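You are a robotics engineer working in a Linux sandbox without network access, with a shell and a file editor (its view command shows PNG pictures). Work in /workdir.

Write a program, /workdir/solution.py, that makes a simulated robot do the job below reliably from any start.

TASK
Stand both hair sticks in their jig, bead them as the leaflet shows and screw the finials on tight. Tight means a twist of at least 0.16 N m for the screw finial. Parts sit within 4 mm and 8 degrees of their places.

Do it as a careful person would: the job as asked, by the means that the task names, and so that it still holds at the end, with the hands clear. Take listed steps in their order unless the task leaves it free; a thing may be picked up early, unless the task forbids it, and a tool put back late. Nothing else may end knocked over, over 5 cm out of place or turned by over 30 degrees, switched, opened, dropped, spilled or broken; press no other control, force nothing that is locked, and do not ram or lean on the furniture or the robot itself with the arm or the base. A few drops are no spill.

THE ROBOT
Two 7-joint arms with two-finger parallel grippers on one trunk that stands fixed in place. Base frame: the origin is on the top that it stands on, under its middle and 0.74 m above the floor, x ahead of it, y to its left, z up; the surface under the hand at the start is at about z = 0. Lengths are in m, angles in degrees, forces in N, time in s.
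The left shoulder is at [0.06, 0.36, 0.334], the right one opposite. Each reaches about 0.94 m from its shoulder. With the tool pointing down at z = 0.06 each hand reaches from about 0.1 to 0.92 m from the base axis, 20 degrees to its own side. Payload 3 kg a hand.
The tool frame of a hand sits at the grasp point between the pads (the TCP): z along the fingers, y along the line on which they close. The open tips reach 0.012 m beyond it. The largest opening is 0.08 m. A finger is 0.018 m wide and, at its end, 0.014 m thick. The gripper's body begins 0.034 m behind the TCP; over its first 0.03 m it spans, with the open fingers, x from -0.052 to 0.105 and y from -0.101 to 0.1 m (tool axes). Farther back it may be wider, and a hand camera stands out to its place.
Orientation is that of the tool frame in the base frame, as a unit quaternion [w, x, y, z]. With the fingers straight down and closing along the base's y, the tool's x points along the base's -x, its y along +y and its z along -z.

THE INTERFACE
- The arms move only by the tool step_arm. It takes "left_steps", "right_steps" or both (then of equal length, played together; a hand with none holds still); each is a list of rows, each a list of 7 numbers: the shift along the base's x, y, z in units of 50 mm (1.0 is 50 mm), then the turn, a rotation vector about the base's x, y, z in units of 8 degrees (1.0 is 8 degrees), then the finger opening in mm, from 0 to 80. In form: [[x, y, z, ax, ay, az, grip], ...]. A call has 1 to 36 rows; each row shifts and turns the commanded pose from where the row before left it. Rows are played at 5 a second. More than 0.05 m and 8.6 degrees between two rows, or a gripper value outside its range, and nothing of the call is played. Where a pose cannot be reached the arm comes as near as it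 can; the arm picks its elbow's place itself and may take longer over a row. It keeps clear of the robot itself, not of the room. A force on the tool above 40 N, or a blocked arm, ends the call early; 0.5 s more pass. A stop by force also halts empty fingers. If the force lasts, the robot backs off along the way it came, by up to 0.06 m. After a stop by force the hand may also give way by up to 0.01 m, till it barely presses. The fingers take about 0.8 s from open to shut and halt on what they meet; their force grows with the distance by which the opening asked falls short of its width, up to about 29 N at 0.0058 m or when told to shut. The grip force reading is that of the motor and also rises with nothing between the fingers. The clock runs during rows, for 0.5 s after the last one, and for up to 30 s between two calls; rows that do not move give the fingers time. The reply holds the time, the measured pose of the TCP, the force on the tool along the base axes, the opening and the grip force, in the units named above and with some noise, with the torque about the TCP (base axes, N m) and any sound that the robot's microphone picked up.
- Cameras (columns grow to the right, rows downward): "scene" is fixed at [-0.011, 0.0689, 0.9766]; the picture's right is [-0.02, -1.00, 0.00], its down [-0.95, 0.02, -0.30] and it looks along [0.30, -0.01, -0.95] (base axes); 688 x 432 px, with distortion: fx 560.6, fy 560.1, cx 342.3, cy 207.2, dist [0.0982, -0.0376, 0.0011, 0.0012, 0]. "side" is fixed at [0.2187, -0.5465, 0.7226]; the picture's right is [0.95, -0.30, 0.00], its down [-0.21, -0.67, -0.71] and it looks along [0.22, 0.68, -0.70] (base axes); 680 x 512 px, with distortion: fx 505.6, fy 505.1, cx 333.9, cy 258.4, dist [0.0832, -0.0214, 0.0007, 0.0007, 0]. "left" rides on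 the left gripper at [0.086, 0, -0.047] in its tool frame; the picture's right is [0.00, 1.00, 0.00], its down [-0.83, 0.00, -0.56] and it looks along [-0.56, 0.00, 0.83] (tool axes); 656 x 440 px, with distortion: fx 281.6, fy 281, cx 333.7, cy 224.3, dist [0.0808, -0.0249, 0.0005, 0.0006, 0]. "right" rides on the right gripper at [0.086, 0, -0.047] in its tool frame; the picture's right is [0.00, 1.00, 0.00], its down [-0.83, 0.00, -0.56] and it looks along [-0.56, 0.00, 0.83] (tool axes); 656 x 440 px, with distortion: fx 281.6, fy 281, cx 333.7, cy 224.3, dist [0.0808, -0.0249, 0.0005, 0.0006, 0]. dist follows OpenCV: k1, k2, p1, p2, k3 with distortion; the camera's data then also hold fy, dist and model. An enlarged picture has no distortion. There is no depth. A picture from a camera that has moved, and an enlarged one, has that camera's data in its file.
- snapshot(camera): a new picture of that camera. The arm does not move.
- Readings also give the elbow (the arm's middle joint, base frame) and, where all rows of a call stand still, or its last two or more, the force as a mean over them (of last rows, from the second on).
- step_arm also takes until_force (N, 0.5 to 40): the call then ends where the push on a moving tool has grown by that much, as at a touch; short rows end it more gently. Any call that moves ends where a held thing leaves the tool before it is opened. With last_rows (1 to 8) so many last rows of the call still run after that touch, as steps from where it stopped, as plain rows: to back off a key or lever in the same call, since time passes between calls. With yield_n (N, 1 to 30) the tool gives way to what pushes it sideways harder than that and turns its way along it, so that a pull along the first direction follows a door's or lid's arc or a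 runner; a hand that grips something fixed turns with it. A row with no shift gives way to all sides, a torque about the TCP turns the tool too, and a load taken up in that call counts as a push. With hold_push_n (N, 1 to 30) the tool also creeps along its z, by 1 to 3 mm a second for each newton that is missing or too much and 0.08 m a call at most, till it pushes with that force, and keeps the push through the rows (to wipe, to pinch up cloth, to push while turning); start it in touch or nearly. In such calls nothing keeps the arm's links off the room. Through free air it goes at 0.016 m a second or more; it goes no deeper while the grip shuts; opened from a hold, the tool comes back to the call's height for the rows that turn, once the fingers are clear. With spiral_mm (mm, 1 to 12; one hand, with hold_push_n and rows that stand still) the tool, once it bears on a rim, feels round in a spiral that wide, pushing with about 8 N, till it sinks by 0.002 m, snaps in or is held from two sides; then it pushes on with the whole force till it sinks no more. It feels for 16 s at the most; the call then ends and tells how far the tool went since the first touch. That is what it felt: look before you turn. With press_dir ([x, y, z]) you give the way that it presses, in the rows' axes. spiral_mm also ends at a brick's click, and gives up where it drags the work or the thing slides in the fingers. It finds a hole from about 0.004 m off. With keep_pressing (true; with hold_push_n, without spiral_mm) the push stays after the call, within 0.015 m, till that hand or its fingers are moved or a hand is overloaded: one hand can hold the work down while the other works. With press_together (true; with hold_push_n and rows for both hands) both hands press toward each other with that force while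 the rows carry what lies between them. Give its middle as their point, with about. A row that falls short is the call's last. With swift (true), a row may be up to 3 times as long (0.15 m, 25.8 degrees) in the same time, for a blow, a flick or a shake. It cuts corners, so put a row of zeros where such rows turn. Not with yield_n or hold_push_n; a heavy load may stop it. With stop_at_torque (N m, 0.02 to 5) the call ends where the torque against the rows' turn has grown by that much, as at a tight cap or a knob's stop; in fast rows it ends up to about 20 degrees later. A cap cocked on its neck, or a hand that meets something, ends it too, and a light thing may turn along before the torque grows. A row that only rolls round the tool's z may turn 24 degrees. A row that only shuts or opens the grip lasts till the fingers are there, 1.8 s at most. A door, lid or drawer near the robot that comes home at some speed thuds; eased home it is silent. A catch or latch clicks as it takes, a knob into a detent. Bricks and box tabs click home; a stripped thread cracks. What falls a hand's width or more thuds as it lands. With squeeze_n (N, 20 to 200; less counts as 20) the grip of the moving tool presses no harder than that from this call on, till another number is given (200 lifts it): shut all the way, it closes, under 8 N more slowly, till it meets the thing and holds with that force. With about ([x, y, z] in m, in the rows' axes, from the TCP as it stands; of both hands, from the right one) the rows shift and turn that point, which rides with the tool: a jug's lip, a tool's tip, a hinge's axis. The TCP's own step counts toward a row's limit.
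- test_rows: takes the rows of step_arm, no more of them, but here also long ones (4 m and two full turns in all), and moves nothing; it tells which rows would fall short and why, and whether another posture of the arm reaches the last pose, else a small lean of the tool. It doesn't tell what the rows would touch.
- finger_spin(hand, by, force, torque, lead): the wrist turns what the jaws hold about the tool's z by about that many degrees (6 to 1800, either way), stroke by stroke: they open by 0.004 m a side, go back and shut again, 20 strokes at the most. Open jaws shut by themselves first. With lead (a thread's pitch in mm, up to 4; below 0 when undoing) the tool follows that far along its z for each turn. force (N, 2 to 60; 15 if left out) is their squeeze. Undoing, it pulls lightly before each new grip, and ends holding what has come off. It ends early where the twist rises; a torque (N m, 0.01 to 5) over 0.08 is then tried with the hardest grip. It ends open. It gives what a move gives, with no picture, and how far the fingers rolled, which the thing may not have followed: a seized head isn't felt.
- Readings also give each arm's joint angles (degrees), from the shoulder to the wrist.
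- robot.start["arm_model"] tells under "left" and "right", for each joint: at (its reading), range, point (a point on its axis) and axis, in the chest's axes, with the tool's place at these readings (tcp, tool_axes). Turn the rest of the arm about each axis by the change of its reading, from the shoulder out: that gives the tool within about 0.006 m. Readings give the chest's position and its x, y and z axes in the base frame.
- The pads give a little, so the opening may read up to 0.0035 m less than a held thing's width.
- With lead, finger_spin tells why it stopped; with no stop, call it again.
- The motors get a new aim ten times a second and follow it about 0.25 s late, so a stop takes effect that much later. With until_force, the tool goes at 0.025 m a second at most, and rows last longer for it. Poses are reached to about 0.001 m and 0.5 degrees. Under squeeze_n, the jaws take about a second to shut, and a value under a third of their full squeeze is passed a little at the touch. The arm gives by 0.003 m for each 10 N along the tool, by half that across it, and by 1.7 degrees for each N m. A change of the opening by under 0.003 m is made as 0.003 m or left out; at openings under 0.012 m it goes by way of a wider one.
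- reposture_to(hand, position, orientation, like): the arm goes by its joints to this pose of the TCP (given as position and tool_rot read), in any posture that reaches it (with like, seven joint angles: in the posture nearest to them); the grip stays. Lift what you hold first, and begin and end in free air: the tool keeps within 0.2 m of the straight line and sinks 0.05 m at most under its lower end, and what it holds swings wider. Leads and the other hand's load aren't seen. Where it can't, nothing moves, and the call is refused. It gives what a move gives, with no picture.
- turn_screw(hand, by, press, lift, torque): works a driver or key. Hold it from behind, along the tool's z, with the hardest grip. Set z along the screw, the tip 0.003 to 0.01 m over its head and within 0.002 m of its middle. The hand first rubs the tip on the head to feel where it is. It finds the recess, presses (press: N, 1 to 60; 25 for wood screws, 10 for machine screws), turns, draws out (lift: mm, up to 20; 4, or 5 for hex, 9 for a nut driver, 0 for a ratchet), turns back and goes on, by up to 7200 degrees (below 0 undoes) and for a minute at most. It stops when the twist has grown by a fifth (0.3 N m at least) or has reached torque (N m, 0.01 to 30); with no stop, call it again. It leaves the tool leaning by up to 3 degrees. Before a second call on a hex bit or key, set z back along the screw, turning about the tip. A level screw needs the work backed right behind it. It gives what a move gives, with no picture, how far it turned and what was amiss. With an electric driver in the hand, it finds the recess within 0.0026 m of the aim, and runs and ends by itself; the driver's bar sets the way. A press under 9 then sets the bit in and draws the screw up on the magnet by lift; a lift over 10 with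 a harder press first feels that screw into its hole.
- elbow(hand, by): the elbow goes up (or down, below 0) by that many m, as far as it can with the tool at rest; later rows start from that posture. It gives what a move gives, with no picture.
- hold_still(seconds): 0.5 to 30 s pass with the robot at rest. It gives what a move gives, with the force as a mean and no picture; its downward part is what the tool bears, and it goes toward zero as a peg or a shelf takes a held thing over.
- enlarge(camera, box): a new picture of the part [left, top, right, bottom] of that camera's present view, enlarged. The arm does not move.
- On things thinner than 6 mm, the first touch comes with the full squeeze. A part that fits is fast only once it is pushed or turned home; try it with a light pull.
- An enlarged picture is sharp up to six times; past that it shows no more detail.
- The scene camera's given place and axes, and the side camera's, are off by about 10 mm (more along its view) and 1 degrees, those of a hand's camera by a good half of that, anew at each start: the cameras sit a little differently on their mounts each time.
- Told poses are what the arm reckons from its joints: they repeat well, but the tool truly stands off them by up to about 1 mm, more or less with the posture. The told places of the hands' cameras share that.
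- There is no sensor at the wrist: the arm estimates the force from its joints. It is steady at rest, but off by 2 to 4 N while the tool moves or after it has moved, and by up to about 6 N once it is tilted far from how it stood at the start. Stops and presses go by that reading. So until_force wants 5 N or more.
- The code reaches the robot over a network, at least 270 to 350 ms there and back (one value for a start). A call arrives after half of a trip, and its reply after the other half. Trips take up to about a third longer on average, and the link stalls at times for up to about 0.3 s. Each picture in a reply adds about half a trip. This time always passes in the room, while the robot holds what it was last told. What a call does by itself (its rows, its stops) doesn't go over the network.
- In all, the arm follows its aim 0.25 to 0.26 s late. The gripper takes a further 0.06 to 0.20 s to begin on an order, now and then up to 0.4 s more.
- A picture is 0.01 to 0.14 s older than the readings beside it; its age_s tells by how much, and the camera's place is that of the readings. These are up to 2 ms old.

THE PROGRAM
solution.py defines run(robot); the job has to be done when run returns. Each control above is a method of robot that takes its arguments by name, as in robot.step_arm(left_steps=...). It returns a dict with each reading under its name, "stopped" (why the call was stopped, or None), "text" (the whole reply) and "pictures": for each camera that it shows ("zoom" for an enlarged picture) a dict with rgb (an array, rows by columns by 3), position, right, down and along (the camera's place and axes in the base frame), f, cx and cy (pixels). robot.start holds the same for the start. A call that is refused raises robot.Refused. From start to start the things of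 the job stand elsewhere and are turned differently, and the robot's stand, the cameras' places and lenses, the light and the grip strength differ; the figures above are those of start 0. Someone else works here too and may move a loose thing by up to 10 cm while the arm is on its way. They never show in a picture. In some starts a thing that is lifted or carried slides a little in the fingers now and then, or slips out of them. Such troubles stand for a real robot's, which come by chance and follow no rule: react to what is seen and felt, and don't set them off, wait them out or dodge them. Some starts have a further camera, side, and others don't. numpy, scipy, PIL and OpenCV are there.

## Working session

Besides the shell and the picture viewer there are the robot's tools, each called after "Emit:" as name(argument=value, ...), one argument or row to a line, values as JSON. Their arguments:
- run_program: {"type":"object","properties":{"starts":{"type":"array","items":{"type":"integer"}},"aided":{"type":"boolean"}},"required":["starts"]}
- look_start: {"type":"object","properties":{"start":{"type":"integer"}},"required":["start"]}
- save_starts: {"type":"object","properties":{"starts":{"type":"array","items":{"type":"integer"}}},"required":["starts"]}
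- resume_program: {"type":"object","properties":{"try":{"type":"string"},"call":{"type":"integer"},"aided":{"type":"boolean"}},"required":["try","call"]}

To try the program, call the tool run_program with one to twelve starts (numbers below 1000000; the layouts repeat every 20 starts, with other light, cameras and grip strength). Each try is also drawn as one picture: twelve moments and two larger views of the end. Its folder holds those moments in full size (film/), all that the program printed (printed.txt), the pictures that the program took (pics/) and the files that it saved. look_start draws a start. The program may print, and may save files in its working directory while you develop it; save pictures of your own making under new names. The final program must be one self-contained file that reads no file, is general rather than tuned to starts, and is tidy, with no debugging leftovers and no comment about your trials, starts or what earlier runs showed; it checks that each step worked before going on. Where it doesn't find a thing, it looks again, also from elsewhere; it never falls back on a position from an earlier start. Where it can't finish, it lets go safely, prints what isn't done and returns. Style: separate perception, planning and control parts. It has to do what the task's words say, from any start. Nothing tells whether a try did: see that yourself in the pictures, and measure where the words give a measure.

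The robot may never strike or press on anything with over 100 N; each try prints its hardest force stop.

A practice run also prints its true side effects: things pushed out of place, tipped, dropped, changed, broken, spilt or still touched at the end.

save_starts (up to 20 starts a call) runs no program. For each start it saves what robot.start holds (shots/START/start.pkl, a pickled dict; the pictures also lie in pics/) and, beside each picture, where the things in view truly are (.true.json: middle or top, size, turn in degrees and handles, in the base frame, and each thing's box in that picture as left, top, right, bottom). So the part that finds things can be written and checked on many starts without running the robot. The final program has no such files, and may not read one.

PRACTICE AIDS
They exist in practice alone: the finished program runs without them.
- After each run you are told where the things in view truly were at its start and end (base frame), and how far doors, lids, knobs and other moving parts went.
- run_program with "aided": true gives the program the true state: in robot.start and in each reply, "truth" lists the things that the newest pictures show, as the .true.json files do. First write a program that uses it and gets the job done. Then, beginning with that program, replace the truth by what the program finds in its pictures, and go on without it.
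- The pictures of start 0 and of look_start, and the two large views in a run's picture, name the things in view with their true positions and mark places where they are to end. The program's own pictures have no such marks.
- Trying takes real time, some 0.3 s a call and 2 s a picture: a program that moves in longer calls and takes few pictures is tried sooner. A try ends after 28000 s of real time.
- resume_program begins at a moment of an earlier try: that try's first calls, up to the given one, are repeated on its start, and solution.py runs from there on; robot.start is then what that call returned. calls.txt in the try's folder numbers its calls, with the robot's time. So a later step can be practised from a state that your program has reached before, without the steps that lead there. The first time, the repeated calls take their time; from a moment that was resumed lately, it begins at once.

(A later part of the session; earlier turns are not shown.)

Emit:
run_program(
  starts=[172,166,160,161,162,163,165,167,169,170,171,173],
)

```text
start 172: the program ran to its end; ended at 1811 s after 829 calls; force stops 0; side effects: none; picture: runs/034_start172/film.png
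truly, at the start (base frame, m): hair stick middle [0.134, 0.677, 0.025], turned 21.0 degrees; spacer bead middle [0.303, 0.275, 0.024], turned -101.0 degrees; round bead middle [0.2, 0.244, 0.028], turned -101.0 degrees; barrel bead middle [0.266, 0.333, 0.028], turned -101.0 degrees; round bead middle [0.351, 0.266, 0.028], turned -101.0 degrees; spacer bead middle [0.247, 0.235, 0.024], turned -101.0 degrees; hair stick middle [0.18, 0.695, 0.025], turned 21.0 degrees; round bead middle [0.218, 0.342, 0.028], turned -101.0 degrees; barrel bead middle [0.294, 0.226, 0.028], turned -101.0 degrees; barrel bead middle [0.256, 0.284, 0.028], turned -101.0 degrees; round bead middle [0.36, 0.315, 0.028], turned -101.0 degrees; screw finial middle [0.209, 0.293, 0.03], turned 79.0 degrees; screw finial middle [0.341, 0.217, 0.03], turned 79.0 degrees; snap pearl middle [0.397, 0.0, 0.027], turned 90.0 degrees; snap pearl middle [0.397, -0.05, 0.027], turned 90.0 degrees; snap pearl middle [0.397, -0.1, 0.027], turned 90.0 degrees
truly, at the end (base frame, m): hair stick middle [0.285, 0.52, 0.102], turned -90.0 degrees; spacer bead middle [0.285, 0.52, 0.183], turned -43.0 degrees; round bead middle [0.285, 0.52, 0.14], turned 36.0 degrees; barrel bead middle [0.285, 0.52, 0.156], turned -180.0 degrees; round bead middle [0.285, 0.44, 0.132], turned 28.0 degrees; spacer bead middle [0.285, 0.52, 0.129], turned -76.0 degrees; hair stick middle [0.285, 0.44, 0.102], turned -89.0 degrees; round bead middle [0.285, 0.52, 0.171], turned -116.0 degrees; barrel bead middle [0.285, 0.44, 0.148], turned -130.0 degrees; barrel bead middle [0.285, 0.44, 0.164], turned 110.0 degrees; round bead middle [0.285, 0.44, 0.179], turned -129.0 degrees; screw finial middle [0.285, 0.52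, 0.197], turned 47.0 degrees; screw finial middle [0.285, 0.44, 0.197], turned 93.0 degrees
[563 1156s] The right finial took a twist of 0.19 N m.
[597 1287s] Trouble at 'start a finial on the left stick': the gold finial is no longer where it was
[777 1694s] Trouble at 'screw the left finial tight': cannot make out the finial on its stick
[827 1805s] The left finial took a twist of 0.20 N m.
[829 1811s] Both hair sticks are done.
real 3163s cpu 375s

start 166: the program ran to its end; ended at 1372 s after 647 calls; force stops 0; side effects: none; picture: runs/034_start166/film.png
truly, at the start (base frame, m): hair stick middle [0.186, 0.739, 0.025], turned 15.0 degrees; spacer bead middle [0.314, 0.246, 0.024], turned -75.0 degrees; round bead middle [0.234, 0.173, 0.028], turned -75.0 degrees; barrel bead middle [0.254, 0.282, 0.028], turned -75.0 degrees; round bead middle [0.36, 0.259, 0.028], turned -75.0 degrees; spacer bead middle [0.28, 0.186, 0.024], turned -75.0 degrees; hair stick middle [0.234, 0.751, 0.025], turned 15.0 degrees; round bead middle [0.208, 0.27, 0.028], turned -75.0 degrees; barrel bead middle [0.327, 0.198, 0.028], turned -75.0 degrees; barrel bead middle [0.267, 0.234, 0.028], turned -75.0 degrees; round bead middle [0.347, 0.307, 0.028], turned -75.0 degrees; screw finial middle [0.221, 0.222, 0.03], turned 105.0 degrees; screw finial middle [0.373, 0.211, 0.03], turned 105.0 degrees; leaflet middle [0.572, 0.434, 0.133], turned -103.0 degrees; snap pearl middle [0.397, 0.0, 0.027], turned 90.0 degrees; snap pearl middle [0.397, -0.05, 0.027], turned 90.0 degrees
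truly, at the end (base frame, m): hair stick middle [0.284, 0.52, 0.102], turned -90.0 degrees; spacer bead middle [0.284, 0.52, 0.129], turned -46.0 degrees; round bead middle [0.284, 0.519, 0.14], turned -21.0 degrees; barrel bead middle [0.286, 0.441, 0.164], turned -78.0 degrees; round bead middle [0.284, 0.519, 0.171], turned -72.0 degrees; spacer bead middle [0.284, 0.519, 0.183], turned -15.0 degrees; hair stick middle [0.285, 0.441, 0.102], turned -93.0 degrees; round bead middle [0.285, 0.441, 0.132], turned -114.0 degrees; barrel bead middle [0.286, 0.44, 0.148], turned -110.0 degrees; barrel bead middle [0.284, 0.519, 0.156], turned -46.0 degrees; round bead middle [0.286, 0.441, 0.179], turned 135.0 degrees; screw finial middle [0.285, 0.441, 0.197], turned 141.0 degrees; screw finial middle [0.284, 0.518, 0.197], turned 115.0 degrees
[501 1029s] The right finial took a twist of 0.20 N m.
[637 1364s] The left finial took a twist of 0.21 N m.
[640 1372s] Both hair sticks are done.
real 2441s cpu 206s

start 160: the program ran to its end; ended at 1026 s after 519 calls; force stops 0; side effects: none; picture: runs/034_start160/film.png
truly, at the start (base frame, m): hair stick middle [0.238, 0.312, 0.025], turned 15.0 degrees; spacer bead middle [0.303, -0.137, 0.024], turned -66.0 degrees; round bead middle [0.236, -0.222, 0.028], turned -66.0 degrees; barrel bead middle [0.239, -0.111, 0.028], turned -66.0 degrees; round bead middle [0.347, -0.117, 0.028], turned -66.0 degrees; spacer bead middle [0.279, -0.202, 0.024], turned -66.0 degrees; hair stick middle [0.287, 0.324, 0.025], turned 15.0 degrees; round bead middle [0.195, -0.131, 0.028], turned -66.0 degrees; barrel bead middle [0.323, -0.183, 0.028], turned -66.0 degrees; barrel bead middle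 [0.259, -0.157, 0.028], turned -66.0 degrees; round bead middle [0.326, -0.072, 0.028], turned -66.0 degrees; screw finial middle [0.215, -0.176, 0.03], turned 114.0 degrees; screw finial middle [0.367, -0.163, 0.03], turned 114.0 degrees; leaflet middle [0.59, 0.057, 0.133], turned -81.0 degrees; stick rest middle [0.258, 0.334, 0.011], turned -75.0 degrees; bead board middle [0.281, -0.147, 0.013], turned -66.0 degrees
truly, at the end (base frame, m): hair stick middle [0.285, 0.12, 0.102], turned -93.0 degrees; spacer bead middle [0.285, 0.12, 0.129], turned -10.0 degrees; round bead middle [0.285, 0.12, 0.14], turned -40.0 degrees; barrel bead middle [0.286, 0.04, 0.164], turned -41.0 degrees; round bead middle [0.285, 0.12, 0.171], turned -70.0 degrees; spacer bead middle [0.285, 0.12, 0.183], turned -42.0 degrees; hair stick middle [0.285, 0.04, 0.102], turned -91.0 degrees; round bead middle [0.286, 0.04, 0.132], turned -40.0 degrees; barrel bead middle [0.286, 0.04, 0.148], turned -36.0 degrees; barrel bead middle [0.284, 0.12, 0.156], turned -43.0 degrees; round bead middle [0.286, 0.04, 0.179], turned -70.0 degrees; screw finial middle [0.285, 0.04, 0.197], turned 80.0 degrees; screw finial middle [0.285, 0.12, 0.197], turned 25.0 degrees
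[428 802s] The right finial took a twist of 0.19 N m.
[516 1016s] The left finial took a twist of 0.22 N m.
[519 1026s] Both hair sticks are done.
real 1844s cpu 78s

start 161: the program ran to its end; ended at 1010 s after 479 calls; force stops 0; side effects: none; picture: runs/034_start161/film.png
truly, at the start (base frame, m): hair stick middle [0.244, 0.275, 0.025], turned 1.0 degrees; spacer bead middle [0.164, -0.193, 0.024], turned -113.0 degrees; round bead middle [0.056, -0.201, 0.028], turned -113.0 degrees; barrel bead middle [0.14, -0.128, 0.028], turned -113.0 degrees; round bead middle [0.208, -0.212, 0.028], turned -113.0 degrees; spacer bead middle [0.1, -0.22, 0.024], turned -113.0 degrees; hair stick middle [0.294, 0.276, 0.025], turned 1.0 degrees; round bead middle [0.096, -0.109, 0.028], turned -113.0 degrees; barrel bead middle [0.145, -0.239, 0.028], turned -113.0 degrees; barrel bead middle [0.12, -0.174, 0.028], turned -113.0 degrees; round bead middle [0.228, -0.166, 0.028], turned -113.0 degrees; screw finial middle [0.076, -0.155, 0.03], turned 67.0 degrees; screw finial middle [0.189, -0.258, 0.03], turned 67.0 degrees; leaflet middle [0.537, 0.141, 0.133], turned -85.0 degrees; stick rest middle [0.268, 0.293, 0.011], turned -89.0 degrees; snap pearl middle [0.347, -0.45, 0.027], turned 90.0 degrees
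truly, at the end (base frame, m): hair stick middle [0.235, -0.01, 0.102], turned -92.0 degrees; spacer bead middle [0.235, 0.07, 0.129], turned -59.0 degrees; round bead middle [0.236, 0.07, 0.14], turned 93.0 degrees; barrel bead middle [0.235, -0.01, 0.164], turned -94.0 degrees; round bead middle [0.236, 0.07, 0.171], turned -88.0 degrees; spacer bead middle [0.236, 0.07, 0.183], turned 151.0 degrees; hair stick middle [0.235, 0.07, 0.102], turned -93.0 degrees; round bead middle [0.235, -0.01, 0.132], turned -70.0 degrees; barrel bead middle [0.234, -0.01, 0.148], turned 173.0 degrees; barrel bead middle [0.236, 0.07, 0.156], turned 151.0 degrees; round bead middle [0.235, -0.01, 0.179], turned -124.0 degrees; screw finial middle [0.235, -0.01, 0.197], turned 106.0 degrees; screw finial middle [0.235, 0.07, 0.197], turned 104.0 degrees
[395 783s] The right finial took a twist of 0.22 N m.
[476 999s] The left finial took a twist of 0.20 N m.
[479 1010s] Both hair sticks are done.
real 1815s cpu 115s

start 162: the program ran to its end; ended at 1200 s after 577 calls; force stops 0; side effects: none; picture: runs/034_start162/film.png
truly, at the start (base frame, m): hair stick middle [0.333, 0.215, 0.025], turned 23.0 degrees; spacer bead middle [0.389, -0.231, 0.024], turned -95.0 degrees; round bead middle [0.289, -0.273, 0.028], turned -95.0 degrees; barrel bead middle [0.345, -0.177, 0.028], turned -95.0 degrees; round bead middle [0.437, -0.235, 0.028], turned -95.0 degrees; spacer bead middle [0.337, -0.277, 0.024], turned -95.0 degrees; hair stick middle [0.379, 0.234, 0.025], turned 23.0 degrees; round bead middle [0.297, -0.173, 0.028], turned -95.0 degrees; barrel bead middle [0.385, -0.281, 0.028], turned -95.0 degrees; barrel bead middle [0.341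, -0.227, 0.028], turned -95.0 degrees; round bead middle [0.441, -0.185, 0.028], turned -95.0 degrees; screw finial middle [0.293, -0.223, 0.03], turned 85.0 degrees; screw finial middle [0.432, -0.285, 0.03], turned 85.0 degrees; leaflet middle [0.617, -0.049, 0.133], turned -89.0 degrees; bead board middle [0.365, -0.229, 0.013], turned -95.0 degrees; snap pearl middle [0.397, -0.5, 0.027], turned 90.0 degrees
truly, at the end (base frame, m): hair stick middle [0.285, 0.02, 0.102], turned -92.0 degrees; spacer bead middle [0.284, 0.02, 0.183], turned -76.0 degrees; round bead middle [0.285, 0.02, 0.14], turned -77.0 degrees; barrel bead middle [0.284, 0.02, 0.156], turned -107.0 degrees; round bead middle [0.285, -0.06, 0.132], turned -106.0 degrees; spacer bead middle [0.285, 0.019, 0.129], turned -113.0 degrees; hair stick middle [0.285, -0.06, 0.102], turned -93.0 degrees; round bead middle [0.284, 0.02, 0.171], turned -76.0 degrees; barrel bead middle [0.285, -0.06, 0.148], turned -112.0 degrees; barrel bead middle [0.284, -0.059, 0.164], turned -109.0 degrees; round bead middle [0.284, -0.059, 0.179], turned -110.0 degrees; screw finial middle [0.285, 0.02, 0.197], turned 38.0 degrees; screw finial middle [0.285, -0.06, 0.197], turned -171.0 degrees
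[492 991s] The right finial took a twist of 0.18 N m.
[574 1192s] The left finial took a twist of 0.20 N m.
[577 1200s] Both hair sticks are done.
real 2250s cpu 84s

start 163: the program ran to its end; ended at 920 s after 479 calls; force stops 0; side effects: none; picture: runs/034_start163/film.png
truly, at the start (base frame, m): hair stick middle [0.326, 0.241, 0.025], turned 2.0 degrees; spacer bead middle [0.296, -0.175, 0.024], turned -104.0 degrees; round bead middle [0.191, -0.201, 0.028], turned -104.0 degrees; barrel bead middle [0.261, -0.115, 0.028], turned -104.0 degrees; round bead middle [0.343, -0.187, 0.028], turned -104.0 degrees; spacer bead middle [0.237, -0.212, 0.024], turned -104.0 degrees; hair stick middle [0.376, 0.243, 0.025], turned 2.0 degrees; round bead middle [0.215, -0.104, 0.028], turned -104.0 degrees; barrel bead middle [0.284, -0.224, 0.028], turned -104.0 degrees; barrel bead middle [0.249, -0.164, 0.028], turned -104.0 degrees; round bead middle [0.355, -0.138, 0.028], turned -104.0 degrees; screw finial middle [0.203, -0.152, 0.03], turned 76.0 degrees; screw finial middle [0.331, -0.235, 0.03], turned 76.0 degrees; leaflet middle [0.55, 0.121, 0.133], turned -85.0 degrees; stick rest middle [0.351, 0.259, 0.011], turned -88.0 degrees; bead board middle [0.273, -0.169, 0.013], turned -104.0 degrees
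truly, at the end (base frame, m): hair stick middle [0.235, -0.01, 0.102], turned -93.0 degrees; spacer bead middle [0.236, 0.07, 0.129], turned -111.0 degrees; round bead middle [0.236, 0.07, 0.14], turned -86.0 degrees; barrel bead middle [0.235, -0.01, 0.164], turned -110.0 degrees; round bead middle [0.236, 0.069, 0.171], turned -110.0 degrees; spacer bead middle [0.236, 0.07, 0.183], turned -109.0 degrees; hair stick middle [0.235, 0.07, 0.102], turned -94.0 degrees; round bead middle [0.235, -0.01, 0.132], turned -79.0 degrees; barrel bead middle [0.235, -0.01, 0.148], turned -110.0 degrees; barrel bead middle [0.236, 0.07, 0.156], turned -111.0 degrees; round bead middle [0.235, -0.01, 0.179], turned -109.0 degrees; screw finial middle [0.235, -0.011, 0.197], turned 139.0 degrees; screw finial middle [0.235, 0.07, 0.197], turned -36.0 degrees
[388 700s] The right finial took a twist of 0.21 N m.
[476 910s] The left finial took a twist of 0.21 N m.
[479 920s] Both hair sticks are done.
real 1741s cpu 88s

start 165: the program ran to its end; ended at 1180 s after 595 calls; force stops 0; side effects: none; picture: runs/034_start165/film.png
truly, at the start (base frame, m): hair stick middle [0.103, 0.145, 0.025], turned 3.0 degrees; spacer bead middle [0.296, -0.168, 0.024], turned -80.0 degrees; round bead middle [0.21, -0.235, 0.028], turned -80.0 degrees; barrel bead middle [0.239, -0.128, 0.028], turned -80.0 degrees; round bead middle [0.343, -0.159, 0.028], turned -80.0 degrees; spacer bead middle [0.257, -0.226, 0.024], turned -80.0 degrees; hair stick middle [0.153, 0.148, 0.025], turned 3.0 degrees; round bead middle [0.192, -0.136, 0.028], turned -80.0 degrees; barrel bead middle [0.305, -0.217, 0.028], turned -80.0 degrees; barrel bead middle [0.248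, -0.177, 0.028], turned -80.0 degrees; round bead middle [0.334, -0.11, 0.028], turned -80.0 degrees; screw finial middle [0.201, -0.185, 0.03], turned 100.0 degrees; screw finial middle [0.352, -0.208, 0.03], turned 100.0 degrees; leaflet middle [0.471, 0.162, 0.133], turned -83.0 degrees; snap pearl middle [0.347, -0.45, 0.027], turned 90.0 degrees; pearl board middle [0.347, -0.5, 0.012], turned -90.0 degrees
truly, at the end (base frame, m): hair stick middle [0.235, 0.07, 0.102], turned -91.0 degrees; spacer bead middle [0.235, 0.07, 0.129], turned -83.0 degrees; round bead middle [0.235, 0.07, 0.14], turned -55.0 degrees; barrel bead middle [0.234, -0.01, 0.164], turned -54.0 degrees; round bead middle [0.235, 0.071, 0.171], turned -57.0 degrees; spacer bead middle [0.236, 0.07, 0.183], turned -85.0 degrees; hair stick middle [0.235, -0.01, 0.102], turned -90.0 degrees; round bead middle [0.234, -0.01, 0.132], turned -54.0 degrees; barrel bead middle [0.234, -0.01, 0.148], turned -144.0 degrees; barrel bead middle [0.236, 0.07, 0.156], turned 7.0 degrees; round bead middle [0.234, -0.01, 0.179], turned -86.0 degrees; screw finial middle [0.235, -0.01, 0.197], turned 116.0 degrees; screw finial middle [0.235, 0.07, 0.197], turned -6.0 degrees
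[464 873s] The right finial took a twist of 0.19 N m.
[592 1170s] The left finial took a twist of 0.23 N m.
[595 1180s] Both hair sticks are done.
real 2129s cpu 126s

start 167: the program ran to its end; ended at 1313 s after 622 calls; force stops 0; side effects: none; picture: runs/034_start167/film.png
truly, at the start (base frame, m): hair stick middle [0.264, 0.199, 0.025], turned 31.0 degrees; spacer bead middle [0.36, -0.209, 0.024], turned -58.0 degrees; round bead middle [0.305, -0.302, 0.028], turned -58.0 degrees; barrel bead middle [0.293, -0.192, 0.028], turned -58.0 degrees; round bead middle [0.401, -0.184, 0.028], turned -58.0 degrees; spacer bead middle [0.346, -0.277, 0.024], turned -58.0 degrees; hair stick middle [0.306, 0.225, 0.025], turned 31.0 degrees; round bead middle [0.252, -0.217, 0.028], turned -58.0 degrees; barrel bead middle [0.387, -0.252, 0.028], turned -58.0 degrees; barrel bead middle [0.319, -0.234, 0.028], turned -58.0 degrees; round bead middle [0.375, -0.141, 0.028], turned -58.0 degrees; screw finial middle [0.279, -0.26, 0.03], turned 122.0 degrees; screw finial middle [0.427, -0.226, 0.03], turned 122.0 degrees; leaflet middle [0.627, 0.039, 0.133], turned -89.0 degrees; snap pearl middle [0.397, -0.5, 0.027], turned 90.0 degrees; snap pearl middle [0.397, -0.55, 0.027], turned 90.0 degrees
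truly, at the end (base frame, m): hair stick middle [0.285, 0.02, 0.102], turned -91.0 degrees; spacer bead middle [0.285, 0.02, 0.129], turned -45.0 degrees; round bead middle [0.286, 0.02, 0.14], turned -18.0 degrees; barrel bead middle [0.286, -0.06, 0.164], turned -34.0 degrees; round bead middle [0.287, 0.02, 0.171], turned -45.0 degrees; spacer bead middle [0.287, 0.02, 0.183], turned -79.0 degrees; hair stick middle [0.285, -0.06, 0.102], turned -93.0 degrees; round bead middle [0.286, -0.061, 0.132], turned -34.0 degrees; barrel bead middle [0.285, -0.06, 0.148], turned -60.0 degrees; barrel bead middle [0.286, 0.02, 0.156], turned -47.0 degrees; round bead middle [0.286, -0.06, 0.179], turned -59.0 degrees; screw finial middle [0.285, -0.06, 0.197], turned 91.0 degrees; screw finial middle [0.286, 0.02, 0.197], turned 19.0 degrees
[402 766s] The right finial took a twist of 0.20 N m.
[619 1305s] The left finial took a twist of 0.17 N m.
[622 1313s] Both hair sticks are done.
real 2460s cpu 79s

start 169: the program ran to its end; ended at 979 s after 491 calls; force stops 0; side effects: none; picture: runs/034_start169/film.png
truly, at the start (base frame, m): hair stick middle [0.281, 0.2, 0.025], turned 21.0 degrees; spacer bead middle [0.297, -0.207, 0.024], turned -82.0 degrees; round bead middle [0.209, -0.27, 0.028], turned -82.0 degrees; barrel bead middle [0.242, -0.165, 0.028], turned -82.0 degrees; round bead middle [0.344, -0.2, 0.028], turned -82.0 degrees; spacer bead middle [0.256, -0.264, 0.024], turned -82.0 degrees; hair stick middle [0.327, 0.219, 0.025], turned 21.0 degrees; round bead middle [0.194, -0.172, 0.028], turned -82.0 degrees; barrel bead middle [0.304, -0.257, 0.028], turned -82.0 degrees; barrel bead middle [0.249, -0.214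, 0.028], turned -82.0 degrees; round bead middle [0.337, -0.151, 0.028], turned -82.0 degrees; screw finial middle [0.202, -0.221, 0.03], turned 98.0 degrees; screw finial middle [0.351, -0.25, 0.03], turned 98.0 degrees; leaflet middle [0.54, 0.041, 0.133], turned -96.0 degrees; bead board middle [0.273, -0.211, 0.013], turned -82.0 degrees; snap pearl middle [0.347, -0.45, 0.027], turned 90.0 degrees
truly, at the end (base frame, m): hair stick middle [0.235, 0.07, 0.102], turned -91.0 degrees; spacer bead middle [0.235, 0.07, 0.183], turned -59.0 degrees; round bead middle [0.236, 0.07, 0.14], turned -57.0 degrees; barrel bead middle [0.235, 0.069, 0.156], turned -88.0 degrees; round bead middle [0.234, -0.011, 0.132], turned -89.0 degrees; spacer bead middle [0.236, 0.07, 0.129], turned -57.0 degrees; hair stick middle [0.235, -0.01, 0.102], turned -95.0 degrees; round bead middle [0.235, 0.07, 0.171], turned -29.0 degrees; barrel bead middle [0.234, -0.01, 0.148], turned -89.0 degrees; barrel bead middle [0.235, -0.011, 0.164], turned -60.0 degrees; round bead middle [0.235, -0.011, 0.179], turned -90.0 degrees; screw finial middle [0.235, 0.07, 0.197], turned 96.0 degrees; screw finial middle [0.235, -0.011, 0.197], turned 44.0 degrees
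[378 701s] The right finial took a twist of 0.21 N m.
[487 969s] The left finial took a twist of 0.24 N m.
[490 979s] Both hair sticks are done.
real 1792s cpu 64s

start 170: the program ran to its end; ended at 926 s after 476 calls; force stops 0; side effects: none; picture: runs/034_start170/film.png
truly, at the start (base frame, m): hair stick middle [0.249, 0.265, 0.025], turned 17.0 degrees; spacer bead middle [0.263, -0.168, 0.024], turned -105.0 degrees; round bead middle [0.158, -0.191, 0.028], turned -105.0 degrees; barrel bead middle [0.23, -0.107, 0.028], turned -105.0 degrees; round bead middle [0.31, -0.18, 0.028], turned -105.0 degrees; spacer bead middle [0.204, -0.204, 0.024], turned -105.0 degrees; hair stick middle [0.297, 0.279, 0.025], turned 17.0 degrees; round bead middle [0.184, -0.095, 0.028], turned -105.0 degrees; barrel bead middle [0.25, -0.216, 0.028], turned -105.0 degrees; barrel bead middle [0.217, -0.155, 0.028], turned -105.0 degrees; round bead middle [0.323, -0.132, 0.028], turned -105.0 degrees; screw finial middle [0.171, -0.143, 0.03], turned 75.0 degrees; screw finial middle [0.297, -0.229, 0.03], turned 75.0 degrees; leaflet middle [0.553, 0.142, 0.133], turned -102.0 degrees; stick rest middle [0.268, 0.288, 0.011], turned -73.0 degrees; bead board middle [0.24, -0.162, 0.013], turned -105.0 degrees
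truly, at the end (base frame, m): hair stick middle [0.285, 0.12, 0.102], turned -93.0 degrees; spacer bead middle [0.285, 0.12, 0.183], turned -128.0 degrees; round bead middle [0.285, 0.12, 0.14], turned -100.0 degrees; barrel bead middle [0.285, 0.12, 0.156], turned -82.0 degrees; round bead middle [0.285, 0.041, 0.132], turned -87.0 degrees; spacer bead middle [0.285, 0.12, 0.129], turned -84.0 degrees; hair stick middle [0.285, 0.04, 0.102], turned -92.0 degrees; round bead middle [0.285, 0.12, 0.171], turned -111.0 degrees; barrel bead middle [0.285, 0.04, 0.148], turned -87.0 degrees; barrel bead middle [0.285, 0.04, 0.164], turned -114.0 degrees; round bead middle [0.285, 0.04, 0.179], turned -44.0 degrees; screw finial middle [0.285, 0.12, 0.197], turned 55.0 degrees; screw finial middle [0.285, 0.04, 0.197], turned 67.0 degrees
[374 679s] The right finial took a twist of 0.21 N m.
[473 916s] The left finial took a twist of 0.20 N m.
[476 926s] Both hair sticks are done.
real 1782s cpu 69s

start 171: the program ran to its end; ended at 929 s after 484 calls; force stops 0; side effects: none; picture: runs/034_start171/film.png
truly, at the start (base frame, m): hair stick middle [0.241, 0.24, 0.025], turned -2.0 degrees; spacer bead middle [0.359, -0.238, 0.024], turned -67.0 degrees; round bead middle [0.29, -0.321, 0.028], turned -67.0 degrees; barrel bead middle [0.296, -0.21, 0.028], turned -67.0 degrees; round bead middle [0.404, -0.219, 0.028], turned -67.0 degrees; spacer bead middle [0.334, -0.302, 0.024], turned -67.0 degrees; hair stick middle [0.291, 0.238, 0.025], turned -2.0 degrees; round bead middle [0.251, -0.229, 0.028], turned -67.0 degrees; barrel bead middle [0.378, -0.284, 0.028], turned -67.0 degrees; barrel bead middle [0.315, -0.256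, 0.028], turned -67.0 degrees; round bead middle [0.384, -0.173, 0.028], turned -67.0 degrees; screw finial middle [0.271, -0.275, 0.03], turned 113.0 degrees; screw finial middle [0.423, -0.266, 0.03], turned 113.0 degrees; leaflet middle [0.59, -0.074, 0.133], turned -85.0 degrees; snap pearl middle [0.397, -0.5, 0.027], turned 90.0 degrees; bead board middle [0.337, -0.247, 0.013], turned -67.0 degrees
truly, at the end (base frame, m): hair stick middle [0.285, 0.02, 0.102], turned -94.0 degrees; spacer bead middle [0.285, 0.02, 0.129], turned -79.0 degrees; round bead middle [0.285, 0.02, 0.14], turned -47.0 degrees; barrel bead middle [0.284, -0.059, 0.164], turned -76.0 degrees; round bead middle [0.285, 0.02, 0.171], turned -82.0 degrees; spacer bead middle [0.285, 0.02, 0.183], turned -82.0 degrees; hair stick middle [0.285, -0.06, 0.102], turned -90.0 degrees; round bead middle [0.284, -0.06, 0.132], turned -43.0 degrees; barrel bead middle [0.284, -0.06, 0.148], turned -76.0 degrees; barrel bead middle [0.285, 0.02, 0.156], turned -47.0 degrees; round bead middle [0.284, -0.059, 0.179], turned -76.0 degrees; screw finial middle [0.285, -0.059, 0.197], turned 125.0 degrees; screw finial middle [0.285, 0.02, 0.197], turned -8.0 degrees
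[390 702s] The right finial took a twist of 0.21 N m.
[481 920s] The left finial took a twist of 0.23 N m.
[484 929s] Both hair sticks are done.
real 1719s cpu 76s

start 173: the program ran to its end; ended at 963 s after 476 calls; force stops 0; side effects: none; picture: runs/034_start173/film.png
truly, at the start (base frame, m): hair stick middle [0.22, 0.291, 0.025], turned -2.0 degrees; spacer bead middle [0.215, -0.116, 0.024], turned -69.0 degrees; round bead middle [0.143, -0.196, 0.028], turned -69.0 degrees; barrel bead middle [0.152, -0.086, 0.028], turned -69.0 degrees; round bead middle [0.26, -0.099, 0.028], turned -69.0 degrees; spacer bead middle [0.187, -0.179, 0.024], turned -69.0 degrees; hair stick middle [0.27, 0.29, 0.025], turned -2.0 degrees; round bead middle [0.107, -0.103, 0.028], turned -69.0 degrees; barrel bead middle [0.232, -0.162, 0.028], turned -69.0 degrees; barrel bead middle [0.17, -0.133, 0.028], turned -69.0 degrees; round bead middle [0.242, -0.052, 0.028], turned -69.0 degrees; screw finial middle [0.125, -0.15, 0.03], turned 111.0 degrees; screw finial middle [0.277, -0.145, 0.03], turned 111.0 degrees; leaflet middle [0.563, 0.181, 0.133], turned -81.0 degrees; stick rest middle [0.245, 0.307, 0.011], turned -92.0 degrees
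truly, at the end (base frame, m): hair stick middle [0.285, 0.04, 0.102], turned -90.0 degrees; spacer bead middle [0.285, 0.12, 0.129], turned -128.0 degrees; round bead middle [0.285, 0.12, 0.14], turned -131.0 degrees; barrel bead middle [0.285, 0.04, 0.164], turned -18.0 degrees; round bead middle [0.285, 0.119, 0.171], turned -100.0 degrees; spacer bead middle [0.285, 0.119, 0.183], turned -38.0 degrees; hair stick middle [0.285, 0.12, 0.102], turned -90.0 degrees; round bead middle [0.285, 0.041, 0.132], turned -17.0 degrees; barrel bead middle [0.285, 0.04, 0.148], turned -48.0 degrees; barrel bead middle [0.285, 0.12, 0.156], turned 20.0 degrees; round bead middle [0.285, 0.04, 0.179], turned -79.0 degrees; screw finial middle [0.285, 0.04, 0.197], turned 134.0 degrees; screw finial middle [0.285, 0.12, 0.197], turned 66.0 degrees
[389 745s] The right finial took a twist of 0.28 N m.
[473 952s] The left finial took a twist of 0.20 N m.
[476 962s] Both hair sticks are done.
real 1801s cpu 75s
```

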